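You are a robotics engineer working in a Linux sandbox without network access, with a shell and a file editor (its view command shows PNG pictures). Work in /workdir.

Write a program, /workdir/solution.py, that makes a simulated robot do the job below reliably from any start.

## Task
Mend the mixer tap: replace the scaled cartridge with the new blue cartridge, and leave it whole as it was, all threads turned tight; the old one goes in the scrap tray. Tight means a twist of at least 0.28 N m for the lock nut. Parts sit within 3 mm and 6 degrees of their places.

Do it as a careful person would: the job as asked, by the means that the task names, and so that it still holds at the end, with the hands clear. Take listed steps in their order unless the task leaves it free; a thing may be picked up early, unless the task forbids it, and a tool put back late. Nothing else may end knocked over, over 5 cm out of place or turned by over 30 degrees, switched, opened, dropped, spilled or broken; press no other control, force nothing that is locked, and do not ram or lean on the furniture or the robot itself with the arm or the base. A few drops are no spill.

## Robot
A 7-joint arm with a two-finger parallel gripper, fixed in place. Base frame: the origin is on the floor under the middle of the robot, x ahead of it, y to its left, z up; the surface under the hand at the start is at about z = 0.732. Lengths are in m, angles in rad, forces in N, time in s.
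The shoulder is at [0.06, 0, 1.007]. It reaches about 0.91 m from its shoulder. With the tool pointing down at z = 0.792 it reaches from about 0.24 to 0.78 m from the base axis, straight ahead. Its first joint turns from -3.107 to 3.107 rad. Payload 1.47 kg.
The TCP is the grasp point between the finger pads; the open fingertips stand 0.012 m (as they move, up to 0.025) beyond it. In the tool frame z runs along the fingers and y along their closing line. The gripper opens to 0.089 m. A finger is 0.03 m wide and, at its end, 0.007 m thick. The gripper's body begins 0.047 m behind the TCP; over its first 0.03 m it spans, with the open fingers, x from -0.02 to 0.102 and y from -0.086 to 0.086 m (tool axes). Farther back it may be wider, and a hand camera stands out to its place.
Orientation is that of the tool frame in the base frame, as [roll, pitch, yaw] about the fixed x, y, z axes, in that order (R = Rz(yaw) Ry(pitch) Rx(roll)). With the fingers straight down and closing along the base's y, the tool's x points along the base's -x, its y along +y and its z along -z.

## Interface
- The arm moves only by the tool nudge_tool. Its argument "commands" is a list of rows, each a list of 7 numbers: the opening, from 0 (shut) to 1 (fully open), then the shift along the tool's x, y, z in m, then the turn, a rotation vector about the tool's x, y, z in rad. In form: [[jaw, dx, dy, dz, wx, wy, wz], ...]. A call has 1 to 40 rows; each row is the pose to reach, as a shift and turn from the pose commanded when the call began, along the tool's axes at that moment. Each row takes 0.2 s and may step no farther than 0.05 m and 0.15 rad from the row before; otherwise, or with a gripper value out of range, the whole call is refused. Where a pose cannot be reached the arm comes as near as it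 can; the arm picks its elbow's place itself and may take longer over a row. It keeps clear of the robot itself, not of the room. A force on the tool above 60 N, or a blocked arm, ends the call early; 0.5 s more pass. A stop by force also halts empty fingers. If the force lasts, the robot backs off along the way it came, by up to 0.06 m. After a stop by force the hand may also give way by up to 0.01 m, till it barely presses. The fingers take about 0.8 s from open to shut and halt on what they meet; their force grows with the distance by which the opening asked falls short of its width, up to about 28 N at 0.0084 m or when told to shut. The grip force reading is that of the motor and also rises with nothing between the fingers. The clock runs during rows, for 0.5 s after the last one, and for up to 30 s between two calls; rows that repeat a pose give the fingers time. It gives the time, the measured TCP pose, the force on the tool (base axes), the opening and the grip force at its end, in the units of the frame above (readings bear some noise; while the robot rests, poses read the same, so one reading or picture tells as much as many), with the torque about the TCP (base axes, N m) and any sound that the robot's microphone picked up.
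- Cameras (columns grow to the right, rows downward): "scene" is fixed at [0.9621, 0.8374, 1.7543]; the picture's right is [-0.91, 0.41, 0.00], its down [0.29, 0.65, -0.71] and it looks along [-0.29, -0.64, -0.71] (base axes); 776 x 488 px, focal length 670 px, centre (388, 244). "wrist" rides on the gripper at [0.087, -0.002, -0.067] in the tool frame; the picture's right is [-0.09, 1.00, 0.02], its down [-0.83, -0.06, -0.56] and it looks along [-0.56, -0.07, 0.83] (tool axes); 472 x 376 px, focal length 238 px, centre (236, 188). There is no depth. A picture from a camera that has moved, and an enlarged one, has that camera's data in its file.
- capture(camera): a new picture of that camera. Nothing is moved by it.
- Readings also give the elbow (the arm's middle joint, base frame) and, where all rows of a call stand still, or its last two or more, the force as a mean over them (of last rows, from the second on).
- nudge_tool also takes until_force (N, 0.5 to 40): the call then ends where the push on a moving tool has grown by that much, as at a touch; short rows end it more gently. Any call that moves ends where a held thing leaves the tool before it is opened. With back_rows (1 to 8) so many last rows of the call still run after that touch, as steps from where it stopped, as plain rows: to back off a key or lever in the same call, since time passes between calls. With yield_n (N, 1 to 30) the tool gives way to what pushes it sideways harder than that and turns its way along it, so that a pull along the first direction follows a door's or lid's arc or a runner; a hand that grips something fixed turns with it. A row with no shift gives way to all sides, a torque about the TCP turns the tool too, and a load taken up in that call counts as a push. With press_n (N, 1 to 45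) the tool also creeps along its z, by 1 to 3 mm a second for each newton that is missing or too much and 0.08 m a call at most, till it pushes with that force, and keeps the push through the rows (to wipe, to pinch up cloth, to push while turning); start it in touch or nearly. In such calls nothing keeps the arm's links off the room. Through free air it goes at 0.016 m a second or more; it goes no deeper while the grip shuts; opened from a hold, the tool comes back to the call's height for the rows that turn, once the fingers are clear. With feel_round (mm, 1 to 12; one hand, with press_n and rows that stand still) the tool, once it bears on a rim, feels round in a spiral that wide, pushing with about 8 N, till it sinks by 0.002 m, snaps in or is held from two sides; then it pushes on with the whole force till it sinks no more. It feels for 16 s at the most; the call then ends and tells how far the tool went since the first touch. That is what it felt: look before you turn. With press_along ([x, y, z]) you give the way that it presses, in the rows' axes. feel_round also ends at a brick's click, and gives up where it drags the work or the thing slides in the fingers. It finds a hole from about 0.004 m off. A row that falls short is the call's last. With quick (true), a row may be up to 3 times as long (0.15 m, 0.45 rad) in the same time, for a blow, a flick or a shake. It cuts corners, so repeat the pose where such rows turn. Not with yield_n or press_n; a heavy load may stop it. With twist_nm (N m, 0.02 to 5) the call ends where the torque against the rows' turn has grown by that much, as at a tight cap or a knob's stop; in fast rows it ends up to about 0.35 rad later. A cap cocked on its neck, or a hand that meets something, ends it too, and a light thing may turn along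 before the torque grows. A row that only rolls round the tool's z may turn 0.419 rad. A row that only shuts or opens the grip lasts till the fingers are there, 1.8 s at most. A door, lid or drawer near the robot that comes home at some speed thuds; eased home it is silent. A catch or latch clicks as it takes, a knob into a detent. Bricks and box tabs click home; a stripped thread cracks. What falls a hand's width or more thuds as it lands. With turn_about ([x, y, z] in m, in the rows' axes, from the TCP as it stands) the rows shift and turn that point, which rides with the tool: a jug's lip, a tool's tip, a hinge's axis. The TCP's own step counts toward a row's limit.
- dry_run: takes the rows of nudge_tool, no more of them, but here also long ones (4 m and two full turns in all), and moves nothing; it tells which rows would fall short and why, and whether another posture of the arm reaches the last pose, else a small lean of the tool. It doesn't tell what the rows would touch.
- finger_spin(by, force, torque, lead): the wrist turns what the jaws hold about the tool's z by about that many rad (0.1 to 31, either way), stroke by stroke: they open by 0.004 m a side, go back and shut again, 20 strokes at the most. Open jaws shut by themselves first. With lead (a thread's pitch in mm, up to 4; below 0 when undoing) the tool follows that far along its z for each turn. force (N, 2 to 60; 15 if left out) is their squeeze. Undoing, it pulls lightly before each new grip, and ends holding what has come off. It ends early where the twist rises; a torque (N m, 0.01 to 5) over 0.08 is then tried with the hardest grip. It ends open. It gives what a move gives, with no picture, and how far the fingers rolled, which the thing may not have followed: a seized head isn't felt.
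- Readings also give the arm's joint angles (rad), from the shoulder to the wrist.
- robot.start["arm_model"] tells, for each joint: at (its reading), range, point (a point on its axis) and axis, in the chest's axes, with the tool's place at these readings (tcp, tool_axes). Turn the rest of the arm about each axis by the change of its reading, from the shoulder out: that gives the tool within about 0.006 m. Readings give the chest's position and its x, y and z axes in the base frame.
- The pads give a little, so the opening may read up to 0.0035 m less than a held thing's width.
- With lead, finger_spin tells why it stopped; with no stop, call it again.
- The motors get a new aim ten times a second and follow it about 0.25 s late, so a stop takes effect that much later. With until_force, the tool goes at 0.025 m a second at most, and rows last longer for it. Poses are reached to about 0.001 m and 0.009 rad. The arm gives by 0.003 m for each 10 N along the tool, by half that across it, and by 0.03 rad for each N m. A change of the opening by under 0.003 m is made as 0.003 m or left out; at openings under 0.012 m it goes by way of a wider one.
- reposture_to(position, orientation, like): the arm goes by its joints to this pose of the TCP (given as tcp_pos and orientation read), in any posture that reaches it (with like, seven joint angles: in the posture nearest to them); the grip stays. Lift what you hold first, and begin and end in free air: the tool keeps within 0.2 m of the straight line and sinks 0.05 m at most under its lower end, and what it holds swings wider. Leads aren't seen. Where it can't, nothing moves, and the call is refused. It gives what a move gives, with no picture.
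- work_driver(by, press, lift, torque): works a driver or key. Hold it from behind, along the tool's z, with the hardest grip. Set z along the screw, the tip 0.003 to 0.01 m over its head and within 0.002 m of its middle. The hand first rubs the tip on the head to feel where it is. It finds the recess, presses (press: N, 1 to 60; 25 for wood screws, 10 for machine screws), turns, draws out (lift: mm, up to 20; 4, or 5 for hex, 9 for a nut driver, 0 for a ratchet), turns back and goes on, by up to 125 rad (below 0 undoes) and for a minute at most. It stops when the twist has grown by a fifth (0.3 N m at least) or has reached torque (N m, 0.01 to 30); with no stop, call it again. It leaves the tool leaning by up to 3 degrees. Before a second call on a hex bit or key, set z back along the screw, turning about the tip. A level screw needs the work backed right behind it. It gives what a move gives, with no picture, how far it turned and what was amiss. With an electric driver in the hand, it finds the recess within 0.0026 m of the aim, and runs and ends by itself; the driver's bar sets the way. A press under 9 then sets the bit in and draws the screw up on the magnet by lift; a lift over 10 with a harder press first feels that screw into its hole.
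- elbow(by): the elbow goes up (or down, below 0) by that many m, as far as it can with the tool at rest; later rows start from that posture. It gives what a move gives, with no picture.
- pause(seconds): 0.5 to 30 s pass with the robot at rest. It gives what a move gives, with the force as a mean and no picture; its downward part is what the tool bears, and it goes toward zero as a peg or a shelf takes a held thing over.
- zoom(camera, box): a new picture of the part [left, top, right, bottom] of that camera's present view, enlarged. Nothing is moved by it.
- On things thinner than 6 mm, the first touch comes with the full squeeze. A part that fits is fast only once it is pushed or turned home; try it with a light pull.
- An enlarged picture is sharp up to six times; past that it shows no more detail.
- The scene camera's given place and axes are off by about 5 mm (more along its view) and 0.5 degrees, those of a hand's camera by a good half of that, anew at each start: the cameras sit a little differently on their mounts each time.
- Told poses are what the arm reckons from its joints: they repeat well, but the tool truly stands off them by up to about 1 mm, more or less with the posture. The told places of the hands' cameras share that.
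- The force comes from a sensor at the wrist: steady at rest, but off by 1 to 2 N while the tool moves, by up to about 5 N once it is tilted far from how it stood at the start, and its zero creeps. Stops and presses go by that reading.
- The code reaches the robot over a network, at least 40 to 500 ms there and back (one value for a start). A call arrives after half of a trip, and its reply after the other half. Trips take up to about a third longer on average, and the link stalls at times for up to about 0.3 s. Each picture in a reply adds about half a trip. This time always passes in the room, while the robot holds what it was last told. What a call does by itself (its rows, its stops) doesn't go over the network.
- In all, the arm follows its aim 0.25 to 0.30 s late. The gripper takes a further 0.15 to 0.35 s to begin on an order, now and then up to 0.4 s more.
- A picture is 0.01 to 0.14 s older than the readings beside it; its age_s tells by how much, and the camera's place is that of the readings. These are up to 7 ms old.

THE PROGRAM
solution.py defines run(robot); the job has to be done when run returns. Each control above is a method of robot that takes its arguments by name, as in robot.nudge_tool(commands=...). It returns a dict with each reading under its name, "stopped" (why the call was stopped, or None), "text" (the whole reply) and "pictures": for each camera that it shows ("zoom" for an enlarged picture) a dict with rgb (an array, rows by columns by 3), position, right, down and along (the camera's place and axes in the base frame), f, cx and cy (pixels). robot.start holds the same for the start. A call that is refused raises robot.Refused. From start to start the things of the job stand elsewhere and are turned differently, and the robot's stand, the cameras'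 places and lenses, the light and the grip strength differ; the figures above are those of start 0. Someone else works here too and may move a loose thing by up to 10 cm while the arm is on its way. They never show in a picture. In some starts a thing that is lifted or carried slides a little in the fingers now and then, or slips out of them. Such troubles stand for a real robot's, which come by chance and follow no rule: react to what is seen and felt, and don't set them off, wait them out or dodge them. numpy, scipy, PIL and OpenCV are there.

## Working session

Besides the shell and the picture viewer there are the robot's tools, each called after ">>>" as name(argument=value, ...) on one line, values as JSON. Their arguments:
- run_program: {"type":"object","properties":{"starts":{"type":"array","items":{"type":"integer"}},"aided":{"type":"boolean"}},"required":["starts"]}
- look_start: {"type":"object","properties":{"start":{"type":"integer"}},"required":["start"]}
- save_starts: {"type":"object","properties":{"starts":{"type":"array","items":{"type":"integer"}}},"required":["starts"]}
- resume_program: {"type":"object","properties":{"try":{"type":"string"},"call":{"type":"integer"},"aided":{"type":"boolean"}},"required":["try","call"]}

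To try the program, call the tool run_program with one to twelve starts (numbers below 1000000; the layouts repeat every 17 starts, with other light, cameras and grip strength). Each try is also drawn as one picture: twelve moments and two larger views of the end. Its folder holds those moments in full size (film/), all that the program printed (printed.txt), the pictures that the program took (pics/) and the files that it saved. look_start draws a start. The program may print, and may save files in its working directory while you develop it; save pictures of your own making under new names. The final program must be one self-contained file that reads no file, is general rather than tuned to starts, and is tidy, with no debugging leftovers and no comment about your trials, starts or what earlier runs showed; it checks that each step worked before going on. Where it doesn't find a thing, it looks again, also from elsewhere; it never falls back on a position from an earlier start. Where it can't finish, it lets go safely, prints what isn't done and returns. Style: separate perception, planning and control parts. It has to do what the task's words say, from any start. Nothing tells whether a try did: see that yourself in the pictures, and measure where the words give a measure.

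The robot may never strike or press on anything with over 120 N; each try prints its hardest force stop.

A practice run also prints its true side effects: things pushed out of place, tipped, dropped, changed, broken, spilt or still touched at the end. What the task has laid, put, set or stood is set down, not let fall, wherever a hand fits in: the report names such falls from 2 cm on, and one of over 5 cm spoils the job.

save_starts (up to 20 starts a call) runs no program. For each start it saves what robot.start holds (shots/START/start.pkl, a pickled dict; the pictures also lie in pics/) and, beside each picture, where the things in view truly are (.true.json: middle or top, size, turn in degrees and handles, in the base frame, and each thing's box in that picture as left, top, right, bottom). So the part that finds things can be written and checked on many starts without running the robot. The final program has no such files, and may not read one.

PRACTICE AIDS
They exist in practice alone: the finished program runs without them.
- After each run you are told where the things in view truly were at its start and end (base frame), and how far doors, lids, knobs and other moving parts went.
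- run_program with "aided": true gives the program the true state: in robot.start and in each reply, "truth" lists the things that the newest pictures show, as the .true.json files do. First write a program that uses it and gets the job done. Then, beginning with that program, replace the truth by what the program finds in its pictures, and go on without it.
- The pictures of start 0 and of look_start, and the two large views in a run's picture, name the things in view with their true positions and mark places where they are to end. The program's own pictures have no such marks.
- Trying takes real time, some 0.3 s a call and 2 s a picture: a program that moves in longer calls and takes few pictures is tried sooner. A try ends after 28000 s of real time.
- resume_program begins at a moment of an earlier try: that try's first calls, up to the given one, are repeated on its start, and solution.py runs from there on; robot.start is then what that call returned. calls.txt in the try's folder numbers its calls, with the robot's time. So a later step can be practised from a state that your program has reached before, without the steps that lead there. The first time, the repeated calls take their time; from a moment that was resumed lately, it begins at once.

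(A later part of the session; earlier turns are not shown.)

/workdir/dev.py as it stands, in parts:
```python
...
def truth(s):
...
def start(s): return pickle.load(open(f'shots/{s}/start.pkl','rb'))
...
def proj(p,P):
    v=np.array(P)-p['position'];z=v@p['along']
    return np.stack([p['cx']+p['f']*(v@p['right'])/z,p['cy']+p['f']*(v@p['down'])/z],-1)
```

```bash
cd /workdir && ls && cat xlib.py && cat dev.py && cat mont.py
```

```text
dev.py
mont.py
pics
runs
shots
solution.py
start0
x1.py
xlib.py
import numpy as np, math
from scipy.spatial.transform import Rotation as Rot
np.set_printoptions(precision=4,suppress=True,linewidth=160)
def down(psi):
    c,s=math.cos(psi),math.sin(psi)
    return np.array([[c,s,0],[s,-c,0],[0,0,-1.]])
def flen(w): return 0.0253-0.055+math.sqrt(0.055**2-((w-0.017)/2)**2)
SKIP=('t','tcp_pos','orientation','contact_force','wrist_torque','grip_width','gripper_force','joint angles','elbow','chest position','chest axes',"joints allow a turn about the tool's z of")
class Arm:
    def __init__(s,robot):
        s.r=robot; s.last=robot.start; s.jaw=min(1,robot.start['grip_width']/0.089); s.truth={}
        s.cp=s.p; s.cR=down(s.psi); s.n=0; s.wpic=None
        s.note(robot.start); s.n=0
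    def note(s,rep,tag=None):
        s.n+=1
        if 'tcp_pos' in rep: s.last=rep; s.wpic=None
        for t in rep.get('truth',[]) or []: s.truth[t['name']]=t
        if tag:
            e=(s.p-s.cp)*1000; er=Rot.from_matrix(s.R@s.cR.T).as_rotvec()*1000
            print(f"{s.n}[{tag}] t={rep['t']} p={rep['tcp_pos']} psi={math.degrees(s.psi):.1f} e={np.round(e,1)} er={np.round(er)} F={rep['contact_force']} T={rep['wrist_torque']} w={rep['grip_width']} gf={rep['gripper_force']}", ' | '.join(l[:260] for l in rep['text'].split('\n') if l.split(':')[0] not in SKIP))
        return rep
    @property
    def p(s): return np.array(s.last['tcp_pos'])
    @property
    def R(s): return Rot.from_euler('xyz',s.last['orientation']).as_matrix()
    @property
    def psi(s): return math.atan2(s.R[1,0],s.R[0,0])
    @property
    def cpsi(s): return math.atan2(s.cR[1,0],s.cR[0,0])
    def go(s,p=None,psi=None,jaw=None,step=0.04,rstep=0.14,tag='go',R=None,hold=0,**kw):
        if jaw is not None: s.jaw=jaw
        p=s.cp if p is None else np.array(p,float)
        if R is None: R=s.cR if psi is None else down(psi)
        d=s.cR.T@(p-s.cp); w=Rot.from_matrix(s.cR.T@R).as_rotvec()
        n=max(1,math.ceil(np.linalg.norm(d)/step),math.ceil(np.linalg.norm(w)/rstep))
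        n=min(n,40-hold)
        rows=[[s.jaw,*(d*k/n),*(w*k/n)] for k in range(1,n+1)]
        rows+= [rows[-1]]*hold
        rep=s.r.nudge_tool(commands=[[float(x) for x in r] for r in rows],**kw)
        s.last=rep
        if rep['stopped'] or 'press_n' in kw:
            D=p-s.cp
            if 'press_n' in kw or np.linalg.norm(D)<1e-6: s.cp=s.p; s.cR=down(s.psi)
            else:
                k=np.clip((s.p-s.cp)@D/(D@D),0,1); s.cp=s.cp+k*D; s.cR=s.cR@Rot.from_rotvec(w*k).as_matrix()
        elif 'out of reach' in rep['text']: s.cp=s.p; s.cR=s.R
        else: s.cp=p; s.cR=R
        return s.note(rep,tag)
    def dz(s,dz,**kw): return s.go(s.cp+[0,0,dz],**kw)
    def grip(s,jaw,tag='grip'):
        return s.go(jaw=jaw,hold=2,tag=tag)
    def spin(s,**kw):
        rep=s.r.finger_spin(**kw); s.last=rep; s.cp=s.p; s.cR=down(s.psi); s.jaw=min(1,rep['grip_width']/0.089)
        if rep['gripper_force']>3: s.jaw=0
        return s.note(rep,'spin')
    def cam(s,c):
        p=s.note(s.r.capture(camera=c))['pictures'][c]
        if c=='wrist': s.wpic=p
        else: s.scene=p
        return p
    def zoom_at(s,c,P,half):
        pic=s.wpic if c=='wrist' else getattr(s,'scene',None)
        if pic is None: pic=s.cam(c)
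        v=np.array(P)-pic['position']; z=v@pic['along']
        u=pic['cx']+pic['f']*(v@pic['right'])/z; vv=pic['cy']+pic['f']*(v@pic['down'])/z
        h=half*pic['f']/z
        H,W=pic['rgb'].shape[:2]
        b=[max(0,u-h),max(0,vv-h),min(W,u+h),min(H,vv+h)]
        return s.note(s.r.zoom(camera=c,box=[int(round(x)) for x in b]))['pictures']['zoom']
    def push(s,zend,fmax,step=0.004,gain=0.0003):
        for k in range(40):
            F=np.array(s.last['contact_force'])
            if s.p[2]<=zend or F[2]>fmax: break
            d=np.array([gain*F[0],gain*F[1],-step])
            s.go(s.cp+d,step=0.002,tag='push')
import json,pickle,math,glob,os,numpy as np,cv2
STARTS=sorted(int(s) for s in os.listdir('shots'))
_T={}
def truth(s):
    k=s%17
    if k not in _T:
        T={}
        for q in STARTS:
            if q%17==k:
                for cam in ('scene','wrist'):
                    for t in json.load(open(f'shots/{q}/pics/000_{cam}.true.json'))['things']:
                        T.setdefault(t['name'],{}).update(t)
        _T[k]=T
    return _T[k]
def start(s): return pickle.load(open(f'shots/{s}/start.pkl','rb'))
def loadpic(f):
    d=json.load(open(f[:-4]+'.json'))
    d={k:(np.array(v) if isinstance(v,list) else v) for k,v in d.items()}
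    d['rgb']=cv2.imread(f)[:,:,::-1].copy()
    return d
def proj(p,P):
    v=np.array(P)-p['position'];z=v@p['along']
    return np.stack([p['cx']+p['f']*(v@p['right'])/z,p['cy']+p['f']*(v@p['down'])/z],-1)
import sys,glob
from PIL import Image, ImageDraw
def mont(fs,out='pics/a.png',cols=2,scale=1.0):
    ims=[Image.open(f).convert('RGB') for f in fs]
    w=int(max(i.width for i in ims)*scale);h=int(max(i.height for i in ims)*scale)
    W=Image.new('RGB',(w*cols,h*((len(ims)+cols-1)//cols)))
    for k,(im,f) in enumerate(zip(ims,fs)):
        im=im.resize((int(im.width*scale),int(im.height*scale)),Image.LANCZOS)
        ImageDraw.Draw(im).text((3,3),f.split('/')[1][:16]+' '+f.split('/')[-1],fill=(255,0,255))
        W.paste(im,((k%cols)*w,(k//cols)*h))
    W.save(out)
if __name__=='__main__':
    cols=int(sys.argv[1]);scale=float(sys.argv[2])
    mont(sys.argv[3:],cols=cols,scale=scale)
```

View /workdir/start0/pics/000_scene.png

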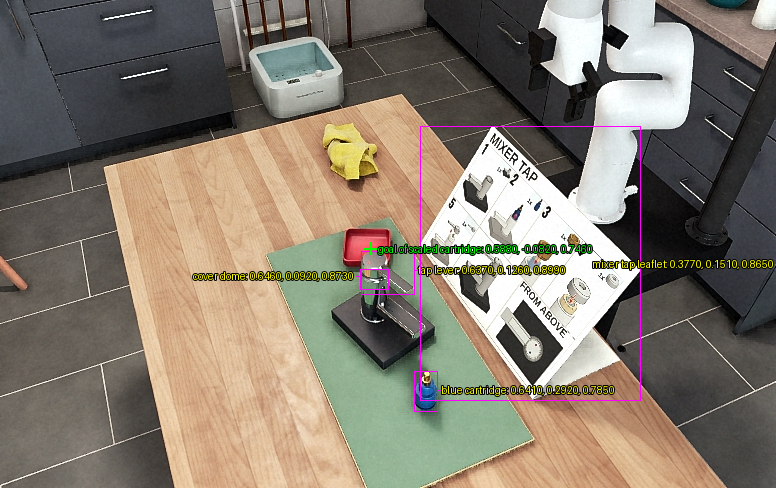

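View /workdir/start0/pics/000_wrist.png

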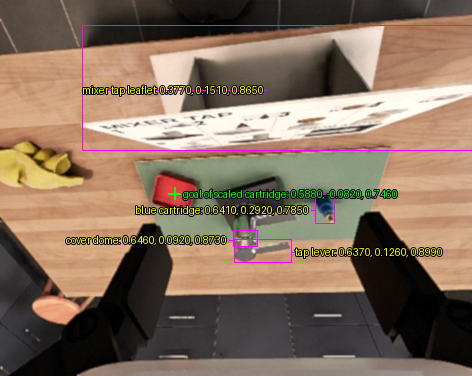

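```bash
cd /workdir && ls runs && for d in runs/*; do echo $d $(ls $d/pics 2>/dev/null | tr '\n' ' ' | sed 's/[0-9a-z_]*\.json//g'); done; cat x1.py | head -60; python3 -c "
import json;print(json.dumps(json.load(open('shots/0/pics/000_scene.true.json')),indent=0)[:3000].replace('\n',' '))"
```

```text
002_start5
003_start5
004_start0
005_start0
006_start0
007_start0
008_start0
009_start0
010_start0
011_start0
012_start0
013_start0
014_start0
015_start0
016_start0
017_start0
018_start0
019_start0
runs/002_start5 000_scene.png 000_wrist.png 001_zoom.png 002_zoom.png 003_zoom.png 004_zoom.png 005_zoom.png 006_zoom.png
runs/003_start5 000_scene.png 000_wrist.png 001_zoom.png 002_zoom.png 003_zoom.png 004_zoom.png 005_zoom.png 006_zoom.png
runs/004_start0 000_scene.png 000_wrist.png 039_wrist.png 040_zoom.png
runs/005_start0 000_scene.png 000_wrist.png 036_zoom.png 048_zoom.png 049_wrist.png 050_zoom.png
runs/006_start0 000_scene.png 000_wrist.png 014_wrist.png 015_zoom.png 016_zoom.png 020_wrist.png 021_zoom.png 025_zoom.png 041_zoom.png
runs/007_start0 028_wrist.png 029_zoom.png 030_scene.png 031_zoom.png 039_wrist.png 040_zoom.png 044_wrist.png 045_zoom.png 046_zoom.png 050_zoom.png 064_zoom.png
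runs/008_start0 054_scene.png 057_scene.png 060_scene.png 063_scene.png 066_scene.png 069_scene.png 072_scene.png 075_scene.png 078_scene.png 081_scene.png 084_scene.png 087_scene.png 088_zoom.png 090_zoom.png 091_wrist.png 092_zoom.png
runs/009_start0 068_scene.png 072_scene.png 076_scene.png 080_scene.png 082_scene.png 084_scene.png 086_scene.png 088_scene.png 090_scene.png 092_scene.png 098_scene.png 099_zoom.png
runs/010_start0 106_wrist.png 107_zoom.png 108_scene.png 109_zoom.png 116_wrist.png 117_zoom.png 120_wrist.png 121_zoom.png 122_zoom.png 135_zoom.png 136_wrist.png 137_zoom.png 145_wrist.png 146_zoom.png 147_zoom.png 148_zoom.png
runs/011_start0 131_scene.png 132_zoom.png 133_wrist.png 134_zoom.png 142_wrist.png 143_zoom.png 144_zoom.png 145_zoom.png 148_wrist.png 149_zoom.png 154_zoom.png 157_wrist.png 158_zoom.png 160_zoom.png
runs/012_start0 173_wrist.png 174_zoom.png 183_scene.png 194_scene.png
runs/013_start0 165_scene.png 167_scene.png 169_scene.png 171_scene.png
runs/014_start0 184_scene.png 188_wrist.png 189_zoom.png 197_scene.png
runs/015_start0 206_scene.png 212_scene.png 222_scene.png 232_scene.png 242_scene.png 250_scene.png 263_scene.png
runs/016_start0 275_scene.png 280_scene.png 285_scene.png 290_scene.png 295_scene.png 300_scene.png 305_scene.png 310_scene.png 315_scene.png 320_scene.png 321_scene.png
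runs/017_start0 323_scene.png 334_scene.png 339_scene.png 344_scene.png 347_scene.png
runs/018_start0 352_scene.png 355_scene.png 358_scene.png 361_scene.png 364_scene.png 367_scene.png 370_scene.png 373_scene.png 376_scene.png 379_scene.png 382_scene.png 385_scene.png 388_scene.png 391_scene.png 394_scene.png 397_scene.png
runs/019_start0 374_wrist.png 397_wrist.png
def run(robot):
    a=Arm(robot)
    c=np.array([0.646,0.092,0.873]); zb=0.742; dz0=0.862
    psi=math.radians(105)
    a.grip(0.75)
    a.go([c[0],c[1],0.945],psi,tag=None)
    q=[0.570,0.380]
    a.go([*q,0.945],tag=None)
    a.go([*q,zb+0.0275],step=0.02,tag=None)
    a.grip(0)
    a.go([*q,0.945],tag=None)
    a.go([c[0],c[1],0.945],tag=None)
    a.go([c[0],c[1],0.88],step=0.002,until_force=3)
    a.push(0.86,30,step=0.003)
    a.go([c[0],c[1],a.p[2]],step=0.004)
    a.grip(0.8,tag=None)
    a.go([c[0],c[1],0.96],psi,tag=None)
    a.cam('wrist');print(a.truth['cover dome'])
    q=[0.720,-0.110]
    a.go([*q,0.945],tag=None)
    a.go([*q,zb+0.029],step=0.02,tag=None)
    a.grip(0)
    a.go([*q,0.95],tag=None)
    a.go([c[0],c[1],0.95],tag=None)
    a.go([c[0],c[1],0.88],step=0.002,until_force=3)
    a.push(0.86,30,step=0.003)
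    a.go([c[0],c[1],a.p[2]],step=0.004)
    a.grip(0.8,tag=None)
    a.go([c[0],c[1],0.96],psi,tag=None)
    a.cam('wrist');print(a.truth['tap lever'])
{ "time_s": 0.0, "things": [ { "name": "blue cartridge", "centre": [ 0.641, 0.292, 0.785 ], "size": [ 0.036, 0.036, 0.086 ], "yaw": -80.0, "tilt": 0, "foot_top_z": [ 0.742, 0.827 ], "box": [ 414, 371, 437, 411 ] }, { "name": "cover dome", "centre": [ 0.646, 0.092, 0.873 ], "size": [ 0.052, 0.052, 0.022 ], "yaw": -165.0, "tilt": 0, "foot_top_z": [ 0.862, 0.884 ], "box": [ 360, 269, 388, 289 ] }, { "name": "tap lever", "centre": [ 0.637, 0.126, 0.899 ], "size": [ 0.046, 0.117, 0.026 ], "yaw": -165.0, "tilt": 0, "foot_top_z": [ 0.886, 0.912 ], "box": [ 361, 251, 414, 294 ] }, { "name": "scrap tray", "top": [ 0.588, -0.082, 0.746 ], "size": [ 0.085, 0.085 ], "yaw": 64.0 }, { "name": "mixer tap leaflet", "centre": [ 0.377, 0.151, 0.865 ], "size": [ 0.42, 0.193, 0.265 ], "yaw": 91.0, "tilt": 0, "foot_top_z": [ 0.732, 0.998 ], "box": [ 420, 126, 640, 400 ] } ] }
```

```bash
cd /workdir && python3 mont.py 4 0.8 runs/004_start0/pics/039_wrist.png runs/004_start0/pics/040_zoom.png runs/005_start0/pics/049_wrist.png runs/005_start0/pics/050_zoom.png runs/006_start0/pics/014_wrist.png runs/006_start0/pics/015_zoom.png runs/006_start0/pics/020_wrist.png runs/006_start0/pics/021_zoom.png runs/007_start0/pics/028_wrist.png runs/007_start0/pics/029_zoom.png runs/007_start0/pics/039_wrist.png runs/007_start0/pics/040_zoom.png 2>&1; python3 - <<'E'
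from PIL import Image
print(Image.open('/workdir/pics/a.png').size)
E
```

```text
(1508, 900)
```

View /workdir/pics/a.png

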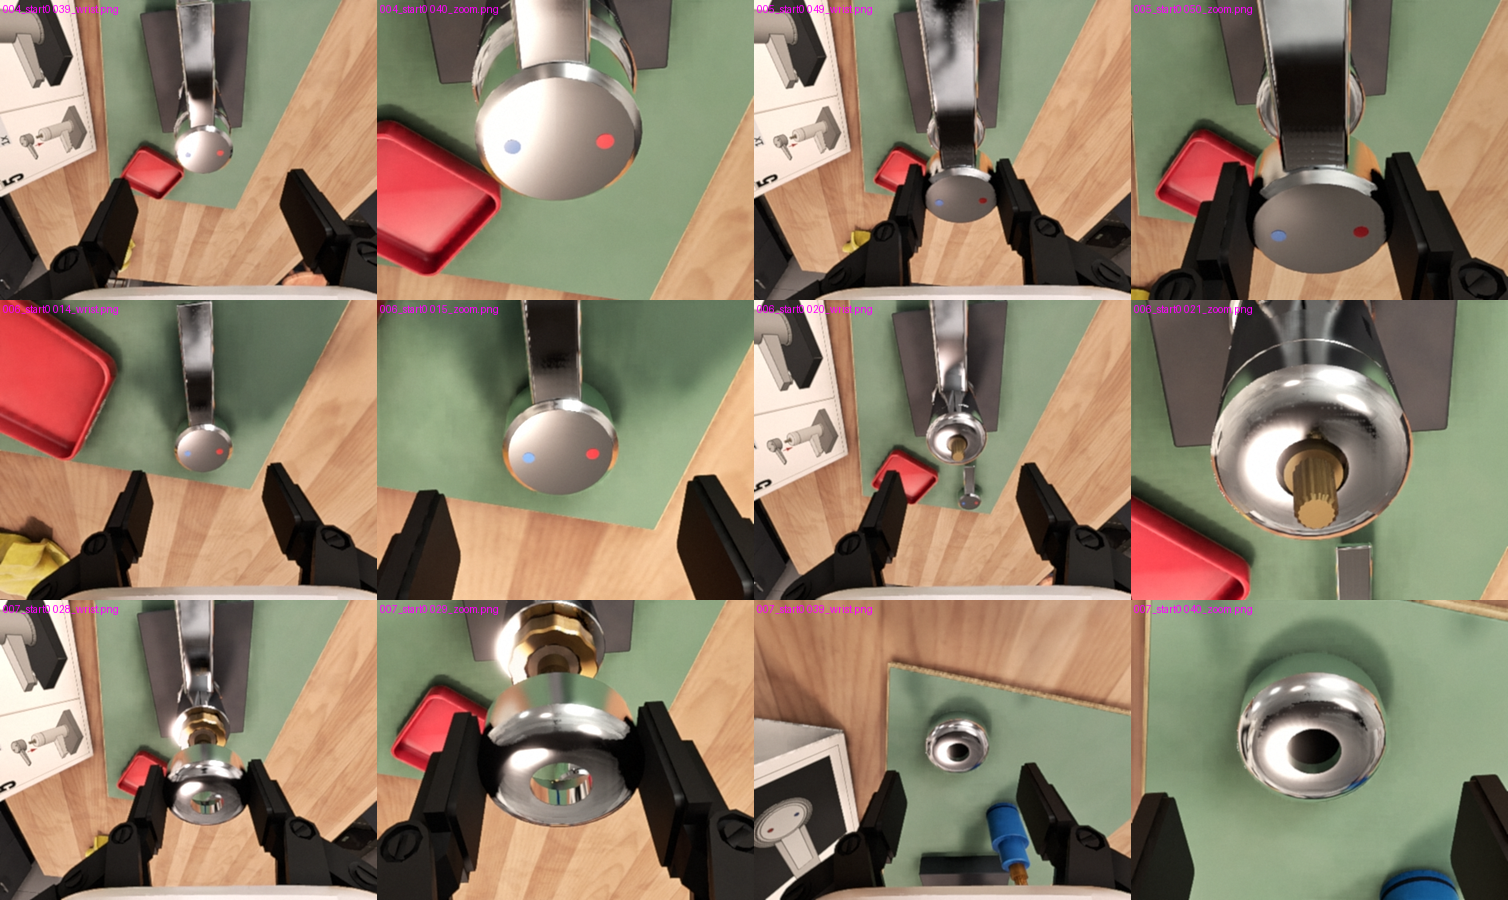

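```bash
cd /workdir && python3 mont.py 4 0.8 runs/007_start0/pics/044_wrist.png runs/007_start0/pics/045_zoom.png runs/010_start0/pics/106_wrist.png runs/010_start0/pics/107_zoom.png runs/010_start0/pics/116_wrist.png runs/010_start0/pics/117_zoom.png runs/010_start0/pics/120_wrist.png runs/010_start0/pics/121_zoom.png runs/011_start0/pics/133_wrist.png runs/011_start0/pics/134_zoom.png runs/011_start0/pics/142_wrist.png runs/011_start0/pics/143_zoom.png runs/011_start0/pics/148_wrist.png runs/011_start0/pics/149_zoom.png runs/011_start0/pics/157_wrist.png runs/011_start0/pics/158_zoom.png
```

```text
(no output)
```

View /workdir/pics/a.png

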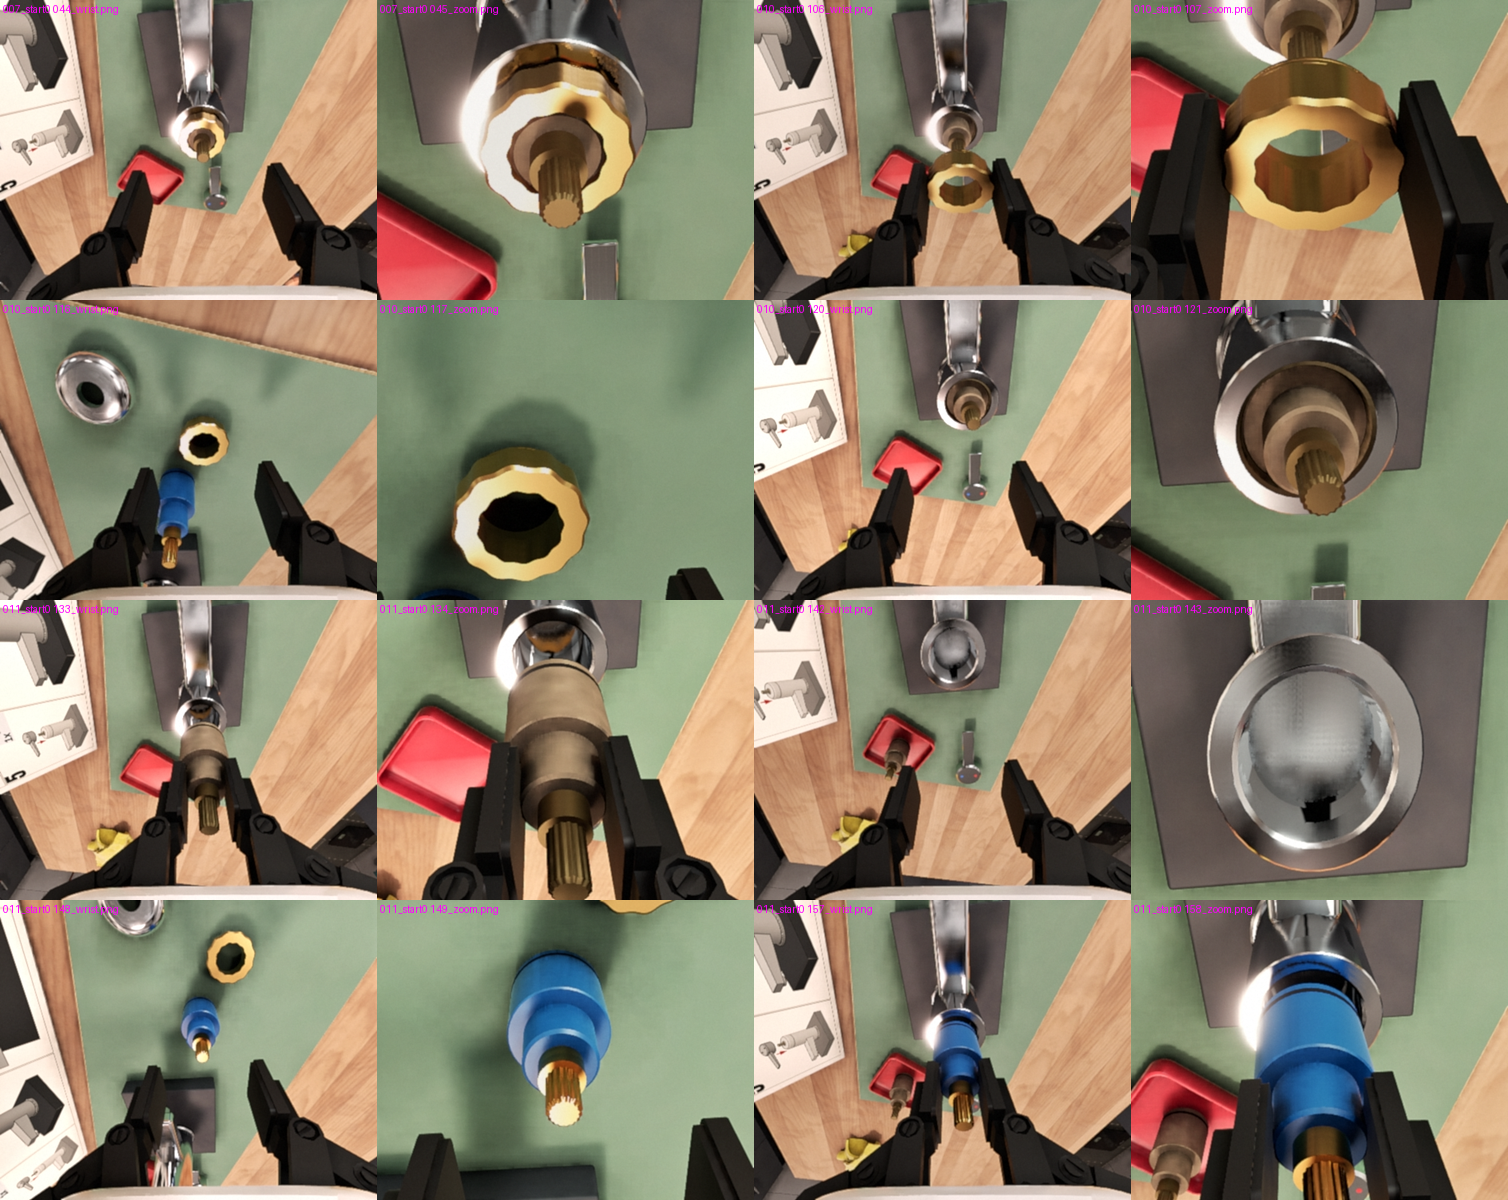

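```bash
cd /workdir && cat > t1.py <<'E'
from dev import *
out=[]
for s in range(17):
    st=start(s); p=st['pictures']['scene']; T=truth(s)
    c=np.array(T['cover dome']['centre']); zb=T['blue cartridge']['foot_top_z'][0]
    az=math.atan2(c[1],c[0]-.06); o=np.array([math.cos(az),math.sin(az),0]); l=np.array([-o[1],o[0],0])
    res=0.002
    L,O=np.meshgrid(np.arange(0.42,-0.42,-res),np.arange(0.25,-0.36,-res))
    P=np.array([c[0],c[1],zb])+L[...,None]*l+O[...,None]*o
    p={k:(np.array(v) if isinstance(v,list) else v) for k,v in p.items()}
    uv=proj(p,P).astype(np.float32)
    im=cv2.remap(p['rgb'],uv[...,0]-.5,uv[...,1]-.5,cv2.INTER_LINEAR)
    r=np.hypot(P[...,0]-.06,P[...,1])
    im[abs(r-.69)<.001]=(255,0,255); im[abs(r-.72)<.001]=(0,0,255)
    cv2.circle(im,(210,125),3,(255,255,0),-1)
    lf=T['mixer tap leaflet']; a=math.radians(lf['yaw']); e1=np.array([math.cos(a),math.sin(a),0]); e2=np.array([-e1[1],e1[0],0])
    q=[np.array(lf['centre'])+i*e1*lf['size'][0]/2+j*e2*lf['size'][1]/2-c for i,j in((1,1),(1,-1),(-1,-1),(-1,1))]
    cv2.polylines(im,[np.int32([[(0.42-v@l)/res,(0.25-v@o)/res] for v in q])],True,(0,255,255),1)
    cv2.putText(im,str(s),(5,20),0,.7,(255,0,255),2)
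    out.append(im)
    print(s,np.round(p['position'],2),lf['size'],lf['foot_top_z'],T['cover dome']['size'],T['blue cartridge']['size'],T['tap lever']['size'],round(T['tap lever']['foot_top_z'][1]-zb,3))
out+= [out[0]*0]*3
im=np.vstack([np.hstack(out[i*4:i*4+4]) for i in range(5)])
cv2.imwrite('pics/a.png',im[:,:,::-1])
E
python3 t1.py
```

```text
0 [0.96 0.84 1.75] [0.42, 0.193, 0.265] [0.732, 0.998] [0.052, 0.052, 0.022] [0.036, 0.036, 0.086] [0.046, 0.117, 0.026] 0.17
1 [0.12 1.09 1.5 ] [0.42, 0.193, 0.265] [0.73, 0.996] [0.048, 0.048, 0.02] [0.034, 0.034, 0.078] [0.042, 0.107, 0.024] 0.156
2 [1.05 0.54 1.93] [0.42, 0.193, 0.265] [0.728, 0.993] [0.046, 0.046, 0.019] [0.032, 0.032, 0.076] [0.041, 0.104, 0.023] 0.151
3 [ 1.2  -0.43  1.85] [0.42, 0.193, 0.265] [0.727, 0.992] [0.052, 0.052, 0.022] [0.036, 0.036, 0.085] [0.046, 0.116, 0.026] 0.17
4 [1.07 0.27 1.43] [0.42, 0.193, 0.265] [0.737, 1.003] [0.047, 0.047, 0.02] [0.033, 0.033, 0.076] [0.041, 0.104, 0.023] 0.152
5 [1.08 0.05 1.5 ] [0.42, 0.193, 0.265] [0.733, 0.999] [0.051, 0.051, 0.022] [0.036, 0.036, 0.084] [0.045, 0.115, 0.026] 0.167
6 [0.91 0.57 1.6 ] [0.42, 0.193, 0.265] [0.734, 0.999] [0.048, 0.048, 0.02] [0.034, 0.034, 0.079] [0.043, 0.108, 0.024] 0.158
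7 [0.85 0.58 1.57] [0.42, 0.193, 0.265] [0.739, 1.004] [0.05, 0.05, 0.021] [0.035, 0.035, 0.082] [0.044, 0.112, 0.025] 0.163
8 [1.01 0.22 1.61] [0.42, 0.193, 0.265] [0.737, 1.002] [0.049, 0.049, 0.021] [0.034, 0.034, 0.081] [0.043, 0.11, 0.025] 0.161
9 [0.9  0.46 1.59] [0.42, 0.193, 0.265] [0.732, 0.998] [0.049, 0.049, 0.021] [0.034, 0.034, 0.08] [0.043, 0.109, 0.024] 0.159
10 [0.5  1.06 1.52] [0.42, 0.193, 0.265] [0.728, 0.993] [0.05, 0.05, 0.021] [0.035, 0.035, 0.082] [0.044, 0.112, 0.025] 0.164
11 [ 1.03 -0.46  1.54] [0.42, 0.193, 0.265] [0.729, 0.994] [0.048, 0.048, 0.02] [0.034, 0.034, 0.079] [0.042, 0.108, 0.024] 0.157
12 [-0.02  1.12  1.47] [0.42, 0.193, 0.265] [0.739, 1.005] [0.051, 0.051, 0.022] [0.036, 0.036, 0.084] [0.045, 0.115, 0.026] 0.168
13 [1.36 0.46 1.66] [0.42, 0.193, 0.265] [0.72, 0.985] [0.051, 0.051, 0.021] [0.036, 0.036, 0.084] [0.045, 0.114, 0.026] 0.167
14 [0.4  1.27 1.81] [0.42, 0.193, 0.265] [0.726, 0.991] [0.053, 0.053, 0.022] [0.037, 0.037, 0.086] [0.046, 0.118, 0.026] 0.172
15 [0.83 0.6  1.57] [0.42, 0.193, 0.265] [0.74, 1.005] [0.047, 0.047, 0.02] [0.033, 0.033, 0.077] [0.041, 0.105, 0.023] 0.152
16 [0.41 1.09 1.49] [0.42, 0.193, 0.265] [0.727, 0.993] [0.046, 0.046, 0.02] [0.033, 0.033, 0.076] [0.041, 0.104, 0.023] 0.152
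```

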